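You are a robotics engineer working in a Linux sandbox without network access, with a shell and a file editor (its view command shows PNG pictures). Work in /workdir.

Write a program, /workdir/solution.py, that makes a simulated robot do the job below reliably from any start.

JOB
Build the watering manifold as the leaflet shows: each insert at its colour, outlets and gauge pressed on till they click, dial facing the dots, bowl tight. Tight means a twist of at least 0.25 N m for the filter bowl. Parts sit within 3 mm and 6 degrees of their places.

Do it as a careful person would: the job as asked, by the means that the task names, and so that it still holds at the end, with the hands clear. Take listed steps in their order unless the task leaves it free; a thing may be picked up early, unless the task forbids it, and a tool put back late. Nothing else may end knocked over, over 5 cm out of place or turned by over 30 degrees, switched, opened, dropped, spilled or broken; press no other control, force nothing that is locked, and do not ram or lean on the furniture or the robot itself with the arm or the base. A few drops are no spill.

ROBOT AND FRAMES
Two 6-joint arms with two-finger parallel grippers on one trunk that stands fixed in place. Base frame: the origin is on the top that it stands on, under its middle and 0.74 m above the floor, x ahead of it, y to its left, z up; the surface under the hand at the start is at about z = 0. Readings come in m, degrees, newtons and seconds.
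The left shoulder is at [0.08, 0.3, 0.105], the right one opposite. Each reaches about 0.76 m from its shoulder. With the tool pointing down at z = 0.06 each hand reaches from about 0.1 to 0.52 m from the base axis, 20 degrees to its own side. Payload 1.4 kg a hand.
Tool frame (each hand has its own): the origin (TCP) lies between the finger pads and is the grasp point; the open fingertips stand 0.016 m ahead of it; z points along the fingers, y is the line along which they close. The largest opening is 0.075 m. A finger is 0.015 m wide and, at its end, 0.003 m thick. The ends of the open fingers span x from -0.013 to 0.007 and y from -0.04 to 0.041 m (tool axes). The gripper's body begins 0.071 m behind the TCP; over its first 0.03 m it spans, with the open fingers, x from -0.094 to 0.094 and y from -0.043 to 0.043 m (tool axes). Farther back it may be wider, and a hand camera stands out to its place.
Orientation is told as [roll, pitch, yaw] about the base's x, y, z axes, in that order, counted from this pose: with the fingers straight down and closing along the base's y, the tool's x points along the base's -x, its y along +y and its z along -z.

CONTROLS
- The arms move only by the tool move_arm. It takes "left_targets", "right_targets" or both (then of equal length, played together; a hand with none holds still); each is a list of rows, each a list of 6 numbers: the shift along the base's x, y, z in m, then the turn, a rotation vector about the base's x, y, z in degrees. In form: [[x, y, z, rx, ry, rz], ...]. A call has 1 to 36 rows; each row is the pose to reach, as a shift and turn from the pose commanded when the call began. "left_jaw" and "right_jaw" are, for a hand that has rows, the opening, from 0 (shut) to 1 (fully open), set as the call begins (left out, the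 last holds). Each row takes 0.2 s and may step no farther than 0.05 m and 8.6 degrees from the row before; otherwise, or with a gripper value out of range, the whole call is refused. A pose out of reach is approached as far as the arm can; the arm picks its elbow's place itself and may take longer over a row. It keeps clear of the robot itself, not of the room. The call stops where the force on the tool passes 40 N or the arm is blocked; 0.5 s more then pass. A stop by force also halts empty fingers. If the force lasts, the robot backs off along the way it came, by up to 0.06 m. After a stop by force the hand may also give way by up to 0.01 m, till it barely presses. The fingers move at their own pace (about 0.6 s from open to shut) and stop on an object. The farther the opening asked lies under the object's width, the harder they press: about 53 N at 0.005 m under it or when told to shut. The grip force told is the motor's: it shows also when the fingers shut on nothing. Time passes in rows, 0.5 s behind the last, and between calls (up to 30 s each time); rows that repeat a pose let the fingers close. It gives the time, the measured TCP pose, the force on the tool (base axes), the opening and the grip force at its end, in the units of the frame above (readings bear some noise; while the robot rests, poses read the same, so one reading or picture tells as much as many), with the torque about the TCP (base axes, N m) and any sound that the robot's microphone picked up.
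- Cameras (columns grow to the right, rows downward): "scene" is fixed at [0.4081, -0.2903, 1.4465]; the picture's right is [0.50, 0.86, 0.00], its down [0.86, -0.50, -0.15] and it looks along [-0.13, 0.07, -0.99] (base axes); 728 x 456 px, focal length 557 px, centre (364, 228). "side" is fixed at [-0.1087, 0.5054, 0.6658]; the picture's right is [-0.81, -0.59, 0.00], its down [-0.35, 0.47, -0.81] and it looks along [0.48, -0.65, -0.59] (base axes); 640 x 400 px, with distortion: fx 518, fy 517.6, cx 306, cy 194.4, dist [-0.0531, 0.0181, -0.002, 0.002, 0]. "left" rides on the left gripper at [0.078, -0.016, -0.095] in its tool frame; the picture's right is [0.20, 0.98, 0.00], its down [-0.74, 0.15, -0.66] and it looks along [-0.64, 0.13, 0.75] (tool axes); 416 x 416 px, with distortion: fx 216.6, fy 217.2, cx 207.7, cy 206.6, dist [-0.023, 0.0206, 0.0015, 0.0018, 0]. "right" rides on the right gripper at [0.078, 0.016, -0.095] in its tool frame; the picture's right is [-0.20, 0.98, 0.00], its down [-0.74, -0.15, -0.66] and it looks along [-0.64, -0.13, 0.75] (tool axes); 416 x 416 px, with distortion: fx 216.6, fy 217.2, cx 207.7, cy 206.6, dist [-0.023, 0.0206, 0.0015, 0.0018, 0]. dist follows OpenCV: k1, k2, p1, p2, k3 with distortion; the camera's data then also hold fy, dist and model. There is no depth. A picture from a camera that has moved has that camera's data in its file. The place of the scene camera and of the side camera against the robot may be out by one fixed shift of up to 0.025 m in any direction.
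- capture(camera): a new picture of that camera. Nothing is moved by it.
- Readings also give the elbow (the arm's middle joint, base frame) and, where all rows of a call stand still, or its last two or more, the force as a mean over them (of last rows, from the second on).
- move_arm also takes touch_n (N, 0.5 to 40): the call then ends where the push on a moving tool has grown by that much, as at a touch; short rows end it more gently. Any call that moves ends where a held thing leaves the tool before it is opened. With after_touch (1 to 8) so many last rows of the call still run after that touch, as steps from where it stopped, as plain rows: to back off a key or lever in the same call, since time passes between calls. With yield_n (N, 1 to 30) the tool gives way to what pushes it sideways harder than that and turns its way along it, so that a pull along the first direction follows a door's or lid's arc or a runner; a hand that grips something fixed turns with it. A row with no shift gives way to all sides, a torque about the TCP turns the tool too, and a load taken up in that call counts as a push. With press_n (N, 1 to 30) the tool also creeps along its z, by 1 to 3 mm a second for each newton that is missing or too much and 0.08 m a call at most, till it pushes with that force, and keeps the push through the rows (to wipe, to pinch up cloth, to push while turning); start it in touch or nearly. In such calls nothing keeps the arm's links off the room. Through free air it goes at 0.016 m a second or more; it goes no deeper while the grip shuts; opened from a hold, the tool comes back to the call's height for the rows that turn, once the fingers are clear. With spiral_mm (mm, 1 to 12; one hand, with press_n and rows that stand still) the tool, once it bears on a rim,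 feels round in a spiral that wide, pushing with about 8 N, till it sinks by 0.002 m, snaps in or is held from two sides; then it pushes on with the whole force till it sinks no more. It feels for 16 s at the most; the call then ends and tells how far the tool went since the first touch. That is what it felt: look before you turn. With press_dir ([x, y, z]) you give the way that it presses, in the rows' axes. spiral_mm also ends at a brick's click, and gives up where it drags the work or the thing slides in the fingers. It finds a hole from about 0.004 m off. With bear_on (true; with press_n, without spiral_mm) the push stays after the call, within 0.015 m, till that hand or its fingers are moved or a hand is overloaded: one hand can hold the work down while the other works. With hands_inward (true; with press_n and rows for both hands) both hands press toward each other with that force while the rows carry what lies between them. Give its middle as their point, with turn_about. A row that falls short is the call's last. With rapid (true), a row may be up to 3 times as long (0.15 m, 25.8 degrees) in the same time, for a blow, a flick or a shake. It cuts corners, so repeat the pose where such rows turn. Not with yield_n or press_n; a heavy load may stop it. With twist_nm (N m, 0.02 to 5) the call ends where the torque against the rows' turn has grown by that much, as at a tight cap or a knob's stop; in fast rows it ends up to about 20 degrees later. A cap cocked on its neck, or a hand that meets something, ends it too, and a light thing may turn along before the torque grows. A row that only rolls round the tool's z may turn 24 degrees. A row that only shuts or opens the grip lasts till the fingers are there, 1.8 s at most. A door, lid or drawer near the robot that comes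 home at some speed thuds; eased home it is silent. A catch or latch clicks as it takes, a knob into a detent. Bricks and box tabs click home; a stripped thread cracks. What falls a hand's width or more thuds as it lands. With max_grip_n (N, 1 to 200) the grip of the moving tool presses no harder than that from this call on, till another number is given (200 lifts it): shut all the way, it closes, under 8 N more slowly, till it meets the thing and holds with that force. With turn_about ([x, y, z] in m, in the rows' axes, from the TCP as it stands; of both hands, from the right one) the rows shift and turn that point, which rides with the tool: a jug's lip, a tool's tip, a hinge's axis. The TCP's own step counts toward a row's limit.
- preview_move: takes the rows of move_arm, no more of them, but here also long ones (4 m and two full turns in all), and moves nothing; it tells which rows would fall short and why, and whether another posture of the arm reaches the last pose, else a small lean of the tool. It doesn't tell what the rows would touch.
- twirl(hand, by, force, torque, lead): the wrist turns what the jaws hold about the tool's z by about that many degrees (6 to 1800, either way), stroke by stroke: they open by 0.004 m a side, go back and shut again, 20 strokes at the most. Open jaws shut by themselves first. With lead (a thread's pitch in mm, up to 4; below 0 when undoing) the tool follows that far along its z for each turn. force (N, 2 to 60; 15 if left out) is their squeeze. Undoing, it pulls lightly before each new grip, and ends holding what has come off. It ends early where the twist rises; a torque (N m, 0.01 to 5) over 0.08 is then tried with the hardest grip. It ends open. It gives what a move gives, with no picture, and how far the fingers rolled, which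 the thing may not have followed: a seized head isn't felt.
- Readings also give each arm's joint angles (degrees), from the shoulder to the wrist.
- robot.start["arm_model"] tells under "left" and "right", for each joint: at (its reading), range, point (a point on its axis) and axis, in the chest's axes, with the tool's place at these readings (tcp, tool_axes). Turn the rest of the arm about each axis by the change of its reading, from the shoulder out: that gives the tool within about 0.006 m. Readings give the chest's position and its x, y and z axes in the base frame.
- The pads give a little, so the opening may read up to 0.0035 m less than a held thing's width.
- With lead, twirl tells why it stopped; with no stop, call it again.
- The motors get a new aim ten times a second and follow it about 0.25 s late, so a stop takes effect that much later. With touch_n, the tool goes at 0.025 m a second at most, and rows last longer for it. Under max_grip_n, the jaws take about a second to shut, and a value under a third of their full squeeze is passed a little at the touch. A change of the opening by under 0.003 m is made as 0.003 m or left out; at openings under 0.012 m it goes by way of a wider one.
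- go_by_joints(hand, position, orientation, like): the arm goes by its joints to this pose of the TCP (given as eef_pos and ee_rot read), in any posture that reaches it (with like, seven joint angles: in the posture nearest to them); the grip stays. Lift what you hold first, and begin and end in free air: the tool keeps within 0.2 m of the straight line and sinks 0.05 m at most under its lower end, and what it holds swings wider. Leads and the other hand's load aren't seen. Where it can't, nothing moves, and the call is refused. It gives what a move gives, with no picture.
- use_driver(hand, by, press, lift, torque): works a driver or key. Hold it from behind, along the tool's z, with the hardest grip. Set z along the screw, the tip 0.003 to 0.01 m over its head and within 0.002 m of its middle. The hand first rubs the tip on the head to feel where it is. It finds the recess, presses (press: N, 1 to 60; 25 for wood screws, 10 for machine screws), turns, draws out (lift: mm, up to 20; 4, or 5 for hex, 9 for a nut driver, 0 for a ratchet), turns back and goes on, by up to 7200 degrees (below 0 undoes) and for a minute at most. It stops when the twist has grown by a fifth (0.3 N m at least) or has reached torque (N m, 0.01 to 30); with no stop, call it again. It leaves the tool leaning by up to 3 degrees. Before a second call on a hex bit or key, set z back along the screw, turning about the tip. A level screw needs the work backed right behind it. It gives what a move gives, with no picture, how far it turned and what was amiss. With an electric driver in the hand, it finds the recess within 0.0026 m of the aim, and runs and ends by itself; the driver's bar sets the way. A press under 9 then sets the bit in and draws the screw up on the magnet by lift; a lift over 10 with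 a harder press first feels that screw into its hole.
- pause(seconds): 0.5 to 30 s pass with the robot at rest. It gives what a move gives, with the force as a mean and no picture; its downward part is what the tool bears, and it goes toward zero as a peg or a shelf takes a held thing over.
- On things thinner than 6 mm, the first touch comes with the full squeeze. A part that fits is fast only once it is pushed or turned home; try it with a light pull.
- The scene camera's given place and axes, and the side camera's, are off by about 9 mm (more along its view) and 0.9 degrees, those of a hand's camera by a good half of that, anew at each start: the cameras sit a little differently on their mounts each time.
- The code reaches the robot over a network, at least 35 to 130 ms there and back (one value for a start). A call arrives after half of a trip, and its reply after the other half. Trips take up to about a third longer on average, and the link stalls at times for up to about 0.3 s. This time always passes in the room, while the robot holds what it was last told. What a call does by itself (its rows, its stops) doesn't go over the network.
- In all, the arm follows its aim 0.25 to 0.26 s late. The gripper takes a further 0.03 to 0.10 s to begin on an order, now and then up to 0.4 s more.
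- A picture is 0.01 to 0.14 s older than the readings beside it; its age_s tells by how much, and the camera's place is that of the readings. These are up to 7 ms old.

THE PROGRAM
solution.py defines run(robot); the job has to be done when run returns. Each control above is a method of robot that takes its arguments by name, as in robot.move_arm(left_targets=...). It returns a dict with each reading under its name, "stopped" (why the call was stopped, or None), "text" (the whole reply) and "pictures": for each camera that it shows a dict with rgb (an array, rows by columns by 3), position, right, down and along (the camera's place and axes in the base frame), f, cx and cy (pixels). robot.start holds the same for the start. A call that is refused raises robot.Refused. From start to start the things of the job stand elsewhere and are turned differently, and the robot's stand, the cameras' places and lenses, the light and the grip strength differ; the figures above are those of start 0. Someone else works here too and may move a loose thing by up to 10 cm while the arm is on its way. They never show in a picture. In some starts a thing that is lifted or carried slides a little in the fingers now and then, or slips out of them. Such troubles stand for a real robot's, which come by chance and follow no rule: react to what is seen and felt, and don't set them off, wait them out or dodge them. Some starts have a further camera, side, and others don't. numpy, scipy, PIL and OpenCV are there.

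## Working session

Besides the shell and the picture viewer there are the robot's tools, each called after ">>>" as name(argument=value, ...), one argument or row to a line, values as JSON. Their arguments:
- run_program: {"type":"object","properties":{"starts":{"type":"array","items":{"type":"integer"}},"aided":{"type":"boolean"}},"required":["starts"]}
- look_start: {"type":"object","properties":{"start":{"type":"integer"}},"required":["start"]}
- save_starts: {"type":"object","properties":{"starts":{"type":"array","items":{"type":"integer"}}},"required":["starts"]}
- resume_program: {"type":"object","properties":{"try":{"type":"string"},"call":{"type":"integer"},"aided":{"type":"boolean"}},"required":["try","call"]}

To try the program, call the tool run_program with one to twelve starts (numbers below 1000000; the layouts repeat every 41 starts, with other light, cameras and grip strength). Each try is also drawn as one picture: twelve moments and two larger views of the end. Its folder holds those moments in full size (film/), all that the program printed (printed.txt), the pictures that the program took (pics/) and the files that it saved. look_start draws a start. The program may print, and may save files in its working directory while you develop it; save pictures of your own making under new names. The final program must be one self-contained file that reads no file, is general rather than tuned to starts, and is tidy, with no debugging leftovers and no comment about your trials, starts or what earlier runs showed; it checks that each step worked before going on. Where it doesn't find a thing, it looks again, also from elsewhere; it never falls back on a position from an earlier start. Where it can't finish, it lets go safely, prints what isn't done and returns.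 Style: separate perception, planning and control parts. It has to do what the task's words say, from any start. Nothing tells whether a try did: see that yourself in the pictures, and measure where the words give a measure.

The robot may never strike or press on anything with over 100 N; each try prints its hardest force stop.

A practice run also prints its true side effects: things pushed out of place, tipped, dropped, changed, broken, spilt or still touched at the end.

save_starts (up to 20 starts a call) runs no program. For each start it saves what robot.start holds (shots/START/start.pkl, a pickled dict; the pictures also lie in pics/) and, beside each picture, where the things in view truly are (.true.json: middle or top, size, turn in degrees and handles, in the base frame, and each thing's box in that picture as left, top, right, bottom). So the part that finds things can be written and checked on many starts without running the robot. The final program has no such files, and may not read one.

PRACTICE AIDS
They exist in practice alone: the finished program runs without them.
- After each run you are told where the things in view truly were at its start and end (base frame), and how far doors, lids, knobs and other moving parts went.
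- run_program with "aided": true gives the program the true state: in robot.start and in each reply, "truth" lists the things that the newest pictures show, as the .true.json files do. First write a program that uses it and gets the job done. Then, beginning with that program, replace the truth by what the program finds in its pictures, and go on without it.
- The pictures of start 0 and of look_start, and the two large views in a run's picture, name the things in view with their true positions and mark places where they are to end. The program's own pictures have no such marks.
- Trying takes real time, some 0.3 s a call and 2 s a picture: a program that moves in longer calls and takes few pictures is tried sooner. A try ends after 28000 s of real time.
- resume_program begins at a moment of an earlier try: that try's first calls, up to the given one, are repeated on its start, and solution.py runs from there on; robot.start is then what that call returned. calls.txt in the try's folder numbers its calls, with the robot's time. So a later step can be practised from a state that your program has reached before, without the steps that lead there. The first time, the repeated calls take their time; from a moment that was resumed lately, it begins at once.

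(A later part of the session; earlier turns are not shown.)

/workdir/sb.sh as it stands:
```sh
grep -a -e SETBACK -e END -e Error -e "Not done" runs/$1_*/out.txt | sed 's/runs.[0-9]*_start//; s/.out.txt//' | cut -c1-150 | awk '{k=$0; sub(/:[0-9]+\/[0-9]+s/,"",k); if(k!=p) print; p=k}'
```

>>> run_program(
  starts=[432,433,434,435,436,437,438,439,440,441,442,443],
  aided=true,
)

```text
start 432: the program ran to its end; ended at 1238 s after 893 calls; force stops 0; side effects: none; picture: runs/041_start432/film.png
truly, at the start (base frame, m): blue flow insert middle [0.528, -0.479, 0.014], turned 106.0 degrees; yellow flow insert middle [0.394, -0.328, 0.014], turned -93.0 degrees; red flow insert middle [0.44, -0.524, 0.02], turned -90.0 degrees; white flow insert middle [0.489, -0.323, 0.014], turned 178.0 degrees; green flow insert middle [0.503, -0.356, 0.014], turned -175.0 degrees; filter screen middle [0.166, -0.22, 0.035], turned -112.0 degrees; seal ring middle [0.302, 0.021, 0.011], turned -75.0 degrees; barbed outlet middle [0.251, -0.586, 0.015], turned -96.0 degrees; barbed outlet middle [0.323, -0.662, 0.015], turned -131.0 degrees; barbed outlet middle [0.352, -0.565, 0.015], turned 16.0 degrees; barbed outlet middle [0.54, -0.62, 0.027], turned -81.0 degrees; barbed outlet middle [0.412, -0.653, 0.015], turned -111.0 degrees; filter bowl middle [0.467, 0.009, 0.025], turned -16.0 degrees; pressure gauge middle [0.517, -0.258, 0.01], turned 51.0 degrees; tool case middle [0.47, 0.22, 0.058], turned 179.0 degrees; insert strip middle [0.44, -0.44, 0.009], turned -90.0 degrees
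truly, at the end (base frame, m): blue flow insert middle [0.342, -0.275, 0.058], turned 131.0 degrees; yellow flow insert middle [0.342, -0.325, 0.058], turned -82.0 degrees; red flow insert middle [0.342, -0.375, 0.058], turned 16.0 degrees; white flow insert middle [0.342, -0.425, 0.058], turned 63.0 degrees; green flow insert middle [0.342, -0.475, 0.058], turned 159.0 degrees; filter screen middle [0.342, -0.155, 0.077], turned 37.0 degrees; seal ring middle [0.342, -0.156, 0.045], turned -91.0 degrees; barbed outlet middle [0.342, -0.375, 0.069], turned -150.0 degrees; barbed outlet middle [0.342, -0.425, 0.069], turned -150.0 degrees; barbed outlet middle [0.342, -0.325, 0.069], turned -90.0 degrees; barbed outlet middle [0.342, -0.275, 0.069], turned -46.0 degrees; barbed outlet middle [0.342, -0.475, 0.069], turned -136.0 degrees; filter bowl middle [0.342, -0.155, 0.087], turned -140.0 degrees; pressure gauge middle [0.342, -0.22, 0.079], turned -90.0 degrees; tool case middle [0.47, 0.22, 0.058], turned 179.0 degrees; insert strip middle [0.44, -0.44, 0.009], turned -90.0 degrees

start 433: the program ran to its end; ended at 1362 s after 971 calls; force stops 0; side effects: none; picture: runs/041_start433/film.png
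truly, at the start (base frame, m): blue flow insert middle [0.537, -0.342, 0.014], turned -46.0 degrees; yellow flow insert middle [0.426, -0.177, 0.008], turned -93.0 degrees; red flow insert middle [0.44, -0.424, 0.02], turned -90.0 degrees; white flow insert middle [0.536, -0.242, 0.014], turned 155.0 degrees; green flow insert middle [0.489, -0.264, 0.014], turned -168.0 degrees; filter screen middle [0.495, -0.207, 0.035], turned 98.0 degrees; seal ring middle [0.322, 0.142, 0.011], turned -121.0 degrees; barbed outlet middle [0.216, -0.362, 0.015], turned -57.0 degrees; barbed outlet middle [0.266, -0.443, 0.015], turned 157.0 degrees; barbed outlet middle [0.347, -0.486, 0.015], turned 131.0 degrees; barbed outlet middle [0.485, -0.522, 0.015], turned 77.0 degrees; barbed outlet middle [0.511, -0.443, 0.015], turned 64.0 degrees; filter bowl middle [0.525, 0.051, 0.025], turned -132.0 degrees; pressure gauge middle [0.406, -0.034, 0.016], turned -63.0 degrees; tool case middle [0.47, 0.32, 0.058], turned 179.0 degrees; ring rest middle [0.322, 0.142, 0.006], turned -121.0 degrees
truly, at the end (base frame, m): blue flow insert middle [0.342, -0.175, 0.058], turned -7.0 degrees; yellow flow insert middle [0.342, -0.225, 0.058], turned -153.0 degrees; red flow insert middle [0.342, -0.275, 0.058], turned -83.0 degrees; green flow insert middle [0.342, -0.375, 0.058], turned -116.0 degrees; filter screen middle [0.342, -0.055, 0.077], turned 130.0 degrees; seal ring middle [0.342, -0.055, 0.045], turned 118.0 degrees; barbed outlet middle [0.342, -0.325, 0.069], turned -80.0 degrees; barbed outlet middle [0.342, -0.375, 0.069], turned -110.0 degrees; barbed outlet middle [0.342, -0.225, 0.069], turned -95.0 degrees; barbed outlet middle [0.342, -0.275, 0.069],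 turned -108.0 degrees; barbed outlet middle [0.342, -0.175, 0.069], turned 150.0 degrees; filter bowl middle [0.342, -0.055, 0.087], turned -63.0 degrees; pressure gauge middle [0.342, -0.12, 0.079], turned -91.0 degrees; tool case middle [0.47, 0.32, 0.058], turned 179.0 degrees; ring rest middle [0.322, 0.142, 0.006], turned -121.0 degrees; insert strip middle [0.44, -0.34, 0.009], turned -90.0 degrees

start 434: the program ran to its end; ended at 1179 s after 866 calls; force stops 0; side effects: none; picture: runs/041_start434/film.png
truly, at the start (base frame, m): blue flow insert middle [0.402, -0.415, 0.009], turned 167.0 degrees; yellow flow insert middle [0.394, -0.263, 0.014], turned 169.0 degrees; red flow insert middle [0.462, -0.539, 0.014], turned -2.0 degrees; white flow insert middle [0.547, -0.22, 0.014], turned 90.0 degrees; green flow insert middle [0.494, -0.285, 0.014], turned 109.0 degrees; filter screen middle [0.518, -0.157, 0.035], turned 107.0 degrees; seal ring middle [0.211, 0.005, 0.011], turned -65.0 degrees; barbed outlet middle [0.202, -0.39, 0.015], turned -2.0 degrees; barbed outlet middle [0.142, -0.441, 0.015], turned 93.0 degrees; barbed outlet middle [0.306, -0.441, 0.027], turned -93.0 degrees; barbed outlet middle [0.377, -0.486, 0.015], turned -122.0 degrees; barbed outlet middle [0.529, -0.525, 0.015], turned 27.0 degrees; filter bowl middle [0.437, 0.163, 0.025], turned -130.0 degrees; pressure gauge middle [0.401, -0.085, 0.034], turned -140.0 degrees; tool case middle [0.47, 0.32, 0.058], turned 179.0 degrees; coiled garden hose middle [0.46, -0.72, 0.032], turned -90.0 degrees
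truly, at the end (base frame, m): blue flow insert middle [0.342, -0.175, 0.058], turned -159.0 degrees; yellow flow insert middle [0.342, -0.225, 0.058], turned 178.0 degrees; red flow insert middle [0.342, -0.275, 0.058], turned 26.0 degrees; white flow insert middle [0.342, -0.325, 0.058], turned 77.0 degrees; green flow insert middle [0.342, -0.375, 0.058], turned 93.0 degrees; filter screen middle [0.342, -0.055, 0.077], turned 141.0 degrees; seal ring middle [0.342, -0.055, 0.045], turned -91.0 degrees; barbed outlet middle [0.342, -0.325, 0.069], turned -89.0 degrees; barbed outlet middle [0.342, -0.375, 0.069], turned -134.0 degrees; barbed outlet middle [0.342, -0.175, 0.069], turned -15.0 degrees; barbed outlet middle [0.342, -0.275, 0.069], turned -103.0 degrees; barbed outlet middle [0.342, -0.225, 0.069], turned -90.0 degrees; filter bowl middle [0.342, -0.055, 0.087], turned -60.0 degrees; pressure gauge middle [0.342, -0.12, 0.079], turned -90.0 degrees; tool case middle [0.47, 0.32, 0.058], turned 179.0 degrees; insert strip middle [0.441, -0.34, 0.009], turned -90.0 degrees

start 435: the program ran to its end; ended at 1334 s after 957 calls; force stops 0; side effects: none; picture: runs/041_start435/film.png
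truly, at the start (base frame, m): blue flow insert middle [0.44, -0.482, 0.02], turned -90.0 degrees; yellow flow insert middle [0.529, -0.219, 0.014], turned 101.0 degrees; red flow insert middle [0.532, -0.546, 0.014], turned 134.0 degrees; white flow insert middle [0.44, -0.44, 0.02], turned -90.0 degrees; green flow insert middle [0.44, -0.398, 0.02], turned -90.0 degrees; filter screen middle [0.504, -0.444, 0.035], turned -130.0 degrees; seal ring middle [0.336, 0.01, 0.011], turned -69.0 degrees; barbed outlet middle [0.281, -0.582, 0.015], turned 140.0 degrees; barbed outlet middle [0.211, -0.545, 0.027], turned -66.0 degrees; barbed outlet middle [0.371, -0.568, 0.015], turned 117.0 degrees; barbed outlet middle [0.546, -0.63, 0.015], turned 161.0 degrees; barbed outlet middle [0.474, -0.614, 0.015], turned 92.0 degrees; filter bowl middle [0.53, 0.052, 0.025], turned 77.0 degrees; pressure gauge middle [0.515, -0.101, 0.01], turned 39.0 degrees; tool case middle [0.47, 0.22, 0.058], turned 179.0 degrees; insert strip middle [0.44, -0.44, 0.009], turned -90.0 degrees
truly, at the end (base frame, m): blue flow insert middle [0.342, -0.275, 0.058], turned -33.0 degrees; yellow flow insert middle [0.342, -0.325, 0.058], turned 89.0 degrees; red flow insert middle [0.342, -0.375, 0.058], turned 140.0 degrees; white flow insert middle [0.342, -0.425, 0.058], turned -42.0 degrees; green flow insert middle [0.342, -0.475, 0.058], turned -137.0 degrees; filter screen middle [0.342, -0.155, 0.077], turned -79.0 degrees; seal ring middle [0.343, -0.155, 0.045], turned -86.0 degrees; barbed outlet middle [0.342, -0.325, 0.069], turned -130.0 degrees; barbed outlet middle [0.342, -0.275, 0.069], turned -10.0 degrees; barbed outlet middle [0.342, -0.375, 0.069], turned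 -159.0 degrees; barbed outlet middle [0.342, -0.475, 0.069], turned -145.0 degrees; barbed outlet middle [0.342, -0.425, 0.069], turned -138.0 degrees; filter bowl middle [0.342, -0.155, 0.087], turned -140.0 degrees; pressure gauge middle [0.342, -0.22, 0.079], turned -90.0 degrees; tool case middle [0.47, 0.22, 0.058], turned 179.0 degrees; insert strip middle [0.441, -0.441, 0.009], turned -90.0 degrees

start 436: the program ran to its end; ended at 1220 s after 905 calls; force stops 0; side effects: none; picture: runs/041_start436/film.png
truly, at the start (base frame, m): blue flow insert middle [0.562, -0.31, 0.014], turned -20.0 degrees; yellow flow insert middle [0.481, -0.223, 0.014], turned -19.0 degrees; red flow insert middle [0.382, -0.446, 0.008], turned -86.0 degrees; white flow insert middle [0.395, -0.335, 0.014], turned 137.0 degrees; green flow insert middle [0.553, -0.256, 0.014], turned 1.0 degrees; filter screen middle [0.494, -0.035, 0.035], turned 167.0 degrees; seal ring middle [0.429, 0.006, 0.011], turned -90.0 degrees; barbed outlet middle [0.196, -0.388, 0.015], turned -157.0 degrees; barbed outlet middle [0.243, -0.614, 0.015], turned -109.0 degrees; barbed outlet middle [0.38, -0.532, 0.027], turned -84.0 degrees; barbed outlet middle [0.546, -0.457, 0.015], turned -63.0 degrees; barbed outlet middle [0.47, -0.552, 0.015], turned -33.0 degrees; filter bowl middle [0.474, 0.101, 0.025], turned -76.0 degrees; pressure gauge middle [0.395, -0.152, 0.034], turned 157.0 degrees; tool case middle [0.47, 0.32, 0.058], turned 179.0 degrees; ring rest middle [0.429, 0.006, 0.006], turned -90.0 degrees
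truly, at the end (base frame, m): blue flow insert middle [0.342, -0.175, 0.058], turned 0.0 degrees; yellow flow insert middle [0.342, -0.225, 0.058], turned -17.0 degrees; red flow insert middle [0.342, -0.275, 0.058], turned 125.0 degrees; white flow insert middle [0.342, -0.325, 0.058], turned 140.0 degrees; green flow insert middle [0.342, -0.375, 0.058], turned -13.0 degrees; filter screen middle [0.342, -0.055, 0.077], turned -179.0 degrees; seal ring middle [0.342, -0.055, 0.045], turned 2.0 degrees; barbed outlet middle [0.342, -0.375, 0.069], turned -121.0 degrees; barbed outlet middle [0.342, -0.275, 0.069], turned -89.0 degrees; barbed outlet middle [0.342, -0.175, 0.069], turned -9.0 degrees; barbed outlet middle [0.342, -0.325, 0.069], turned -90.0 degrees; barbed outlet middle [0.342, -0.225, 0.069], turned -90.0 degrees; filter bowl middle [0.342, -0.055, 0.087], turned -43.0 degrees; pressure gauge middle [0.342, -0.12, 0.079], turned -91.0 degrees; tool case middle [0.47, 0.32, 0.058], turned 179.0 degrees; insert strip middle [0.44, -0.34, 0.009], turned -90.0 degrees

start 437: the program ran to its end; ended at 1782 s after 1266 calls; force stops 0; side effects: none; picture: runs/041_start437/film.png
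truly, at the start (base frame, m): blue flow insert middle [0.543, -0.482, 0.014], turned 20.0 degrees; yellow flow insert middle [0.397, -0.356, 0.014], turned 168.0 degrees; red flow insert middle [0.414, -0.636, 0.014], turned -4.0 degrees; white flow insert middle [0.399, -0.429, 0.014], turned 132.0 degrees; green flow insert middle [0.5, -0.342, 0.014], turned 133.0 degrees; filter screen middle [0.514, -0.235, 0.035], turned -49.0 degrees; seal ring middle [0.388, 0.005, 0.011], turned -103.0 degrees; barbed outlet middle [0.233, -0.568, 0.027], turned -125.0 degrees; barbed outlet middle [0.239, -0.688, 0.015], turned 134.0 degrees; barbed outlet middle [0.212, -0.496, 0.015], turned -52.0 degrees; barbed outlet middle [0.359, -0.665, 0.015], turned -39.0 degrees; barbed outlet middle [0.343, -0.551, 0.015], turned 178.0 degrees; filter bowl middle [0.414, -0.124, 0.025], turned 83.0 degrees; pressure gauge middle [0.411, -0.273, 0.01], turned 26.0 degrees; insert strip middle [0.44, -0.44, 0.009], turned -90.0 degrees; tool case middle [0.47, 0.22, 0.058], turned 179.0 degrees
truly, at the end (base frame, m): blue flow insert middle [0.342, -0.275, 0.058], turned 46.0 degrees; yellow flow insert middle [0.342, -0.325, 0.058], turned 170.0 degrees; red flow insert middle [0.342, -0.375, 0.058], turned 27.0 degrees; white flow insert middle [0.342, -0.425, 0.058], turned 101.0 degrees; green flow insert middle [0.342, -0.475, 0.058], turned 108.0 degrees; filter screen middle [0.342, -0.155, 0.077], turned -20.0 degrees; seal ring middle [0.343, -0.155, 0.045], turned -175.0 degrees; barbed outlet middle [0.342, -0.275, 0.069], turned -65.0 degrees; barbed outlet middle [0.342, -0.425, 0.069], turned -161.0 degrees; barbed outlet middle [0.342, -0.375, 0.069],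 turned -139.0 degrees; barbed outlet middle [0.342, -0.325, 0.069], turned -90.0 degrees; barbed outlet middle [0.342, -0.475, 0.069], turned -115.0 degrees; filter bowl middle [0.342, -0.155, 0.087], turned 89.0 degrees; pressure gauge middle [0.342, -0.22, 0.079], turned -90.0 degrees; tool case middle [0.47, 0.22, 0.058], turned 179.0 degrees; insert strip middle [0.44, -0.44, 0.009], turned -90.0 degrees

start 438: the program ran to its end; ended at 1428 s after 967 calls; force stops 0; side effects: none; picture: runs/041_start438/film.png
truly, at the start (base frame, m): blue flow insert middle [0.476, -0.444, 0.014], turned -37.0 degrees; yellow flow insert middle [0.479, -0.247, 0.014], turned -96.0 degrees; red flow insert middle [0.435, -0.471, 0.02], turned -90.0 degrees; white flow insert middle [0.542, -0.255, 0.014], turned -104.0 degrees; green flow insert middle [0.5, -0.302, 0.014], turned -166.0 degrees; filter screen middle [0.33, 0.127, 0.035], turned -125.0 degrees; seal ring middle [0.236, 0.006, 0.011], turned -61.0 degrees; barbed outlet middle [0.272, -0.476, 0.015], turned 138.0 degrees; barbed outlet middle [0.28, -0.561, 0.015], turned -60.0 degrees; barbed outlet middle [0.342, -0.471, 0.015], turned 72.0 degrees; barbed outlet middle [0.503, -0.533, 0.015], turned -36.0 degrees; barbed outlet middle [0.54, -0.405, 0.015], turned 18.0 degrees; filter bowl middle [0.47, 0.066, 0.025], turned -27.0 degrees; pressure gauge middle [0.42, -0.2, 0.01], turned -116.0 degrees; tool case middle [0.47, 0.32, 0.058], turned 179.0 degrees; insert strip middle [0.436, -0.387, 0.009], turned -90.0 degrees
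truly, at the end (base frame, m): blue flow insert middle [0.342, -0.175, 0.058], turned -4.0 degrees; yellow flow insert middle [0.342, -0.225, 0.058], turned -87.0 degrees; red flow insert middle [0.342, -0.275, 0.058], turned 15.0 degrees; white flow insert middle [0.342, -0.325, 0.058], turned -104.0 degrees; green flow insert middle [0.342, -0.375, 0.058], turned 176.0 degrees; filter screen middle [0.342, -0.055, 0.077], turned -144.0 degrees; seal ring middle [0.342, -0.055, 0.045], turned -76.0 degrees; barbed outlet middle [0.342, -0.275, 0.069], turned -130.0 degrees; barbed outlet middle [0.342, -0.175, 0.069], turned 150.0 degrees; barbed outlet middle [0.342, -0.225, 0.069], turned -120.0 degrees; barbed outlet middle [0.342, -0.325, 0.069], turned -155.0 degrees; barbed outlet middle [0.342, -0.375, 0.069], turned -122.0 degrees; filter bowl middle [0.342, -0.055, 0.087], turned -150.0 degrees; pressure gauge middle [0.342, -0.12, 0.079], turned -90.0 degrees; tool case middle [0.47, 0.32, 0.058], turned 179.0 degrees; insert strip middle [0.436, -0.387, 0.009], turned -90.0 degrees

start 439: the program ran to its end; ended at 1248 s after 867 calls; force stops 0; side effects: none; picture: runs/041_start439/film.png
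truly, at the start (base frame, m): blue flow insert middle [0.437, -0.423, 0.02], turned -89.0 degrees; yellow flow insert middle [0.516, -0.239, 0.014], turned -97.0 degrees; red flow insert middle [0.511, -0.501, 0.014], turned 128.0 degrees; white flow insert middle [0.54, -0.435, 0.014], turned -39.0 degrees; green flow insert middle [0.49, -0.346, 0.008], turned 93.0 degrees; filter screen middle [0.541, -0.17, 0.035], turned 68.0 degrees; seal ring middle [0.398, 0.077, 0.011], turned -81.0 degrees; barbed outlet middle [0.142, -0.475, 0.015], turned 65.0 degrees; barbed outlet middle [0.301, -0.603, 0.015], turned 31.0 degrees; barbed outlet middle [0.245, -0.505, 0.015], turned 124.0 degrees; barbed outlet middle [0.5, -0.585, 0.015], turned -117.0 degrees; barbed outlet middle [0.433, -0.574, 0.027], turned -113.0 degrees; filter bowl middle [0.446, -0.032, 0.025], turned -77.0 degrees; pressure gauge middle [0.411, -0.146, 0.034], turned -144.0 degrees; tool case middle [0.47, 0.27, 0.058], turned 179.0 degrees; ring rest middle [0.398, 0.077, 0.006], turned -81.0 degrees
truly, at the end (base frame, m): blue flow insert middle [0.342, -0.225, 0.058], turned -54.0 degrees; yellow flow insert middle [0.342, -0.275, 0.058], turned -106.0 degrees; red flow insert middle [0.342, -0.325, 0.058], turned 149.0 degrees; white flow insert middle [0.342, -0.375, 0.058], turned -46.0 degrees; green flow insert middle [0.342, -0.425, 0.058], turned 101.0 degrees; filter screen middle [0.342, -0.105, 0.077], turned 90.0 degrees; seal ring middle [0.341, -0.105, 0.045], turned 12.0 degrees; barbed outlet middle [0.342, -0.425, 0.069], turned -135.0 degrees; barbed outlet middle [0.342, -0.225, 0.069], turned 134.0 degrees; barbed outlet middle [0.342, -0.375, 0.069], turned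 -162.0 degrees; barbed outlet middle [0.342, -0.275, 0.069], turned -104.0 degrees; barbed outlet middle [0.342, -0.325, 0.069], turned -132.0 degrees; filter bowl middle [0.342, -0.105, 0.087], turned -76.0 degrees; pressure gauge middle [0.342, -0.17, 0.079], turned -90.0 degrees; tool case middle [0.47, 0.27, 0.058], turned 179.0 degrees; insert strip middle [0.436, -0.381, 0.009], turned -89.0 degrees

start 440: the program ran to its end; ended at 1430 s after 1086 calls; force stops 0; side effects: none; picture: runs/041_start440/film.png
truly, at the start (base frame, m): blue flow insert middle [0.357, -0.528, 0.009], turned -29.0 degrees; yellow flow insert middle [0.441, -0.331, 0.014], turned -149.0 degrees; red flow insert middle [0.345, -0.554, 0.014], turned -65.0 degrees; white flow insert middle [0.502, -0.498, 0.014], turned -129.0 degrees; green flow insert middle [0.343, -0.435, 0.014], turned -8.0 degrees; filter screen middle [0.156, -0.236, 0.035], turned -15.0 degrees; seal ring middle [0.151, -0.039, 0.011], turned -69.0 degrees; barbed outlet middle [0.214, -0.543, 0.015], turned -5.0 degrees; barbed outlet middle [0.105, -0.563, 0.015], turned 170.0 degrees; barbed outlet middle [0.289, -0.56, 0.027], turned -70.0 degrees; barbed outlet middle [0.216, -0.672, 0.015], turned 116.0 degrees; barbed outlet middle [0.497, -0.562, 0.015], turned 32.0 degrees; filter bowl middle [0.552, 0.006, 0.025], turned 129.0 degrees; pressure gauge middle [0.416, -0.14, 0.01], turned -153.0 degrees; tool case middle [0.42, 0.22, 0.058], turned 179.0 degrees; insert strip middle [0.39, -0.44, 0.009], turned -90.0 degrees
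truly, at the end (base frame, m): blue flow insert middle [0.292, -0.275, 0.058], turned 77.0 degrees; yellow flow insert middle [0.292, -0.325, 0.058], turned -146.0 degrees; red flow insert middle [0.292, -0.375, 0.058], turned -47.0 degrees; white flow insert middle [0.293, -0.426, 0.059], turned -143.0 degrees; green flow insert middle [0.292, -0.475, 0.058], turned -50.0 degrees; filter screen middle [0.292, -0.155, 0.077], turned 87.0 degrees; seal ring middle [0.292, -0.155, 0.045], turned -100.0 degrees; barbed outlet middle [0.292, -0.375, 0.069], turned -149.0 degrees; barbed outlet middle [0.292, -0.475, 0.069], turned -140.0 degrees; barbed outlet middle [0.292, -0.275, 0.069], turned -23.0 degrees; barbed outlet middle [0.292, -0.425, 0.069], turned 133.0 degrees; barbed outlet middle [0.292, -0.325, 0.069], turned -120.0 degrees; filter bowl middle [0.292, -0.155, 0.087], turned -72.0 degrees; pressure gauge middle [0.292, -0.22, 0.079], turned -90.0 degrees; tool case middle [0.42, 0.22, 0.058], turned 179.0 degrees; insert strip middle [0.391, -0.44, 0.009], turned -89.0 degrees

start 441: the program ran to its end; ended at 1142 s after 844 calls; force stops 0; side effects: none; picture: runs/041_start441/film.png
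truly, at the start (base frame, m): blue flow insert middle [0.501, -0.378, 0.014], turned 32.0 degrees; yellow flow insert middle [0.526, -0.222, 0.014], turned -176.0 degrees; red flow insert middle [0.437, -0.5, 0.014], turned 105.0 degrees; white flow insert middle [0.44, -0.34, 0.02], turned -90.0 degrees; green flow insert middle [0.393, -0.205, 0.014], turned 140.0 degrees; filter screen middle [0.232, 0.156, 0.035], turned 51.0 degrees; seal ring middle [0.239, 0.061, 0.011], turned -106.0 degrees; barbed outlet middle [0.257, -0.408, 0.027], turned -51.0 degrees; barbed outlet middle [0.285, -0.582, 0.015], turned 31.0 degrees; barbed outlet middle [0.38, -0.484, 0.015], turned 67.0 degrees; barbed outlet middle [0.415, -0.557, 0.015], turned -37.0 degrees; barbed outlet middle [0.556, -0.476, 0.015], turned 0.0 degrees; filter bowl middle [0.423, 0.131, 0.025], turned 119.0 degrees; pressure gauge middle [0.492, -0.023, 0.01], turned 117.0 degrees; tool case middle [0.47, 0.32, 0.058], turned 179.0 degrees; ring rest middle [0.239, 0.061, 0.006], turned -106.0 degrees
truly, at the end (base frame, m): blue flow insert middle [0.342, -0.175, 0.058], turned 79.0 degrees; yellow flow insert middle [0.342, -0.225, 0.058], turned -173.0 degrees; red flow insert middle [0.342, -0.275, 0.058], turned 129.0 degrees; white flow insert middle [0.342, -0.325, 0.058], turned -89.0 degrees; green flow insert middle [0.342, -0.375, 0.058], turned 105.0 degrees; filter screen middle [0.342, -0.055, 0.077], turned 20.0 degrees; seal ring middle [0.343, -0.055, 0.045], turned -164.0 degrees; barbed outlet middle [0.342, -0.175, 0.069], turned 27.0 degrees; barbed outlet middle [0.342, -0.225, 0.069], turned -119.0 degrees; barbed outlet middle [0.342, -0.325, 0.069], turned -120.0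 degrees; barbed outlet middle [0.342, -0.275, 0.069], turned -90.0 degrees; barbed outlet middle [0.342, -0.375, 0.069], turned -121.0 degrees; filter bowl middle [0.342, -0.055, 0.087], turned -129.0 degrees; pressure gauge middle [0.342, -0.12, 0.079], turned -90.0 degrees; tool case middle [0.47, 0.32, 0.058], turned 179.0 degrees; ring rest middle [0.24, 0.061, 0.006], turned -107.0 degrees

start 442: the program ran to its end; ended at 1328 s after 919 calls; force stops 0; side effects: none; picture: runs/041_start442/film.png
truly, at the start (base frame, m): blue flow insert middle [0.575, -0.318, 0.014], turned -103.0 degrees; yellow flow insert middle [0.535, -0.141, 0.014], turned -172.0 degrees; red flow insert middle [0.504, -0.384, 0.014], turned 61.0 degrees; white flow insert middle [0.401, -0.242, 0.014], turned 55.0 degrees; green flow insert middle [0.554, -0.198, 0.014], turned 64.0 degrees; filter screen middle [0.531, 0.136, 0.035], turned 32.0 degrees; seal ring middle [0.235, 0.073, 0.011], turned -109.0 degrees; barbed outlet middle [0.288, -0.455, 0.015], turned -111.0 degrees; barbed outlet middle [0.361, -0.529, 0.015], turned 103.0 degrees; barbed outlet middle [0.367, -0.459, 0.015], turned -3.0 degrees; barbed outlet middle [0.568, -0.497, 0.015], turned 5.0 degrees; barbed outlet middle [0.443, -0.543, 0.015], turned 122.0 degrees; filter bowl middle [0.508, 0.049, 0.025], turned 140.0 degrees; pressure gauge middle [0.51, -0.055, 0.01], turned 40.0 degrees; tool case middle [0.47, 0.32, 0.058], turned 179.0 degrees; ring rest middle [0.235, 0.073, 0.006], turned -109.0 degrees
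truly, at the end (base frame, m): blue flow insert middle [0.342, -0.175, 0.058], turned -70.0 degrees; yellow flow insert middle [0.342, -0.225, 0.058], turned -173.0 degrees; red flow insert middle [0.342, -0.275, 0.058], turned 79.0 degrees; white flow insert middle [0.342, -0.325, 0.058], turned 54.0 degrees; green flow insert middle [0.342, -0.375, 0.058], turned 35.0 degrees; filter screen middle [0.342, -0.055, 0.077], turned 38.0 degrees; seal ring middle [0.342, -0.056, 0.045], turned -137.0 degrees; barbed outlet middle [0.342, -0.325, 0.069], turned -99.0 degrees; barbed outlet middle [0.342, -0.375, 0.069], turned -129.0 degrees; barbed outlet middle [0.342, -0.225, 0.069], turned -90.0 degrees; barbed outlet middle [0.342, -0.175, 0.069], turned 150.0 degrees; barbed outlet middle [0.342, -0.275, 0.069], turned -130.0 degrees; filter bowl middle [0.342, -0.055, 0.087], turned -37.0 degrees; pressure gauge middle [0.342, -0.12, 0.079], turned -90.0 degrees; tool case middle [0.47, 0.32, 0.058], turned 179.0 degrees; ring rest middle [0.235, 0.073, 0.006], turned -109.0 degrees

start 443: the program ran to its end; ended at 1289 s after 937 calls; force stops 0; side effects: none; picture: runs/041_start443/film.png
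truly, at the start (base frame, m): blue flow insert middle [0.44, -0.382, 0.02], turned -90.0 degrees; yellow flow insert middle [0.51, -0.232, 0.014], turned 129.0 degrees; red flow insert middle [0.54, -0.361, 0.014], turned 100.0 degrees; white flow insert middle [0.44, -0.34, 0.02], turned -90.0 degrees; green flow insert middle [0.47, -0.205, 0.014], turned 81.0 degrees; filter screen middle [0.219, -0.354, 0.035], turned -7.0 degrees; seal ring middle [0.357, 0.074, 0.011], turned -71.0 degrees; barbed outlet middle [0.221, -0.452, 0.015], turned 73.0 degrees; barbed outlet middle [0.305, -0.623, 0.015], turned -54.0 degrees; barbed outlet middle [0.328, -0.489, 0.015], turned -71.0 degrees; barbed outlet middle [0.409, -0.542, 0.015], turned -149.0 degrees; barbed outlet middle [0.533, -0.49, 0.015], turned -161.0 degrees; filter bowl middle [0.465, 0.074, 0.025], turned 146.0 degrees; pressure gauge middle [0.535, -0.154, 0.01], turned 105.0 degrees; tool case middle [0.47, 0.32, 0.058], turned 179.0 degrees; ring rest middle [0.357, 0.074, 0.006], turned -71.0 degrees
truly, at the end (base frame, m): blue flow insert middle [0.342, -0.175, 0.058], turned -24.0 degrees; yellow flow insert middle [0.342, -0.225, 0.058], turned 139.0 degrees; red flow insert middle [0.342, -0.275, 0.058], turned 109.0 degrees; white flow insert middle [0.342, -0.325, 0.058], turned -93.0 degrees; green flow insert middle [0.342, -0.375, 0.058], turned 58.0 degrees; filter screen middle [0.342, -0.055, 0.077], turned 97.0 degrees; seal ring middle [0.343, -0.055, 0.045], turned 178.0 degrees; barbed outlet middle [0.342, -0.225, 0.069], turned -106.0 degrees; barbed outlet middle [0.342, -0.175, 0.069], turned 149.0 degrees; barbed outlet middle [0.342, -0.275, 0.069], turned -130.0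 degrees; barbed outlet middle [0.342, -0.325, 0.069], turned -110.0 degrees; barbed outlet middle [0.342, -0.375, 0.069], turned -132.0 degrees; filter bowl middle [0.342, -0.055, 0.087], turned -60.0 degrees; pressure gauge middle [0.342, -0.12, 0.079], turned -90.0 degrees; tool case middle [0.47, 0.32, 0.058], turned 179.0 degrees; insert strip middle [0.44, -0.34, 0.009], turned -90.0 degrees
```

```bash
cd /workdir && cp -r src src_bak41 && sh sb.sh 041
```

```text
432:END 893 1238.1 137.541377491
433:890/1254s SETBACK it isn't where it was seen 
433:END 971 1361.7 187.607799886
434:END 866 1179.2 153.721086754
435:END 957 1333.8 169.227139839
436:868/1180s SETBACK it doesn't go in 
436:END 905 1220.3 121.481497388
437:713/957s SETBACK the left arm was stopped in row 4 (left hand): the held thing left the tool; the commanded pose is now the measured one 
437:950/1298s SETBACK it doesn't go in 
437:984/1336s SETBACK it isn't where it was seen 
437:1022/1415s SETBACK the hand has no room as the part lies now 
437:1023/1416s SETBACK the hand can't get at it 
437:1120/1612s SETBACK it doesn't go in 
437:END 1266 1782.0 274.693703833
438:655/970s SETBACK it doesn't go in 
438:END 967 1427.5 170.160650589
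439:END 867 1247.6 124.712686205
440:271/382s SETBACK it doesn't go in 
440:535/722s SETBACK the right arm was stopped in row 5 (right hand): the held thing left the tool; the commanded pose is now the measured one 
440:END 1086 1429.7 143.988047884
441:END 844 1142.1 121.828801721
442:END 919 1328.2 167.293457592
443:905/1254s SETBACK it doesn't go in 
443:END 937 1288.8 162.317197774
```

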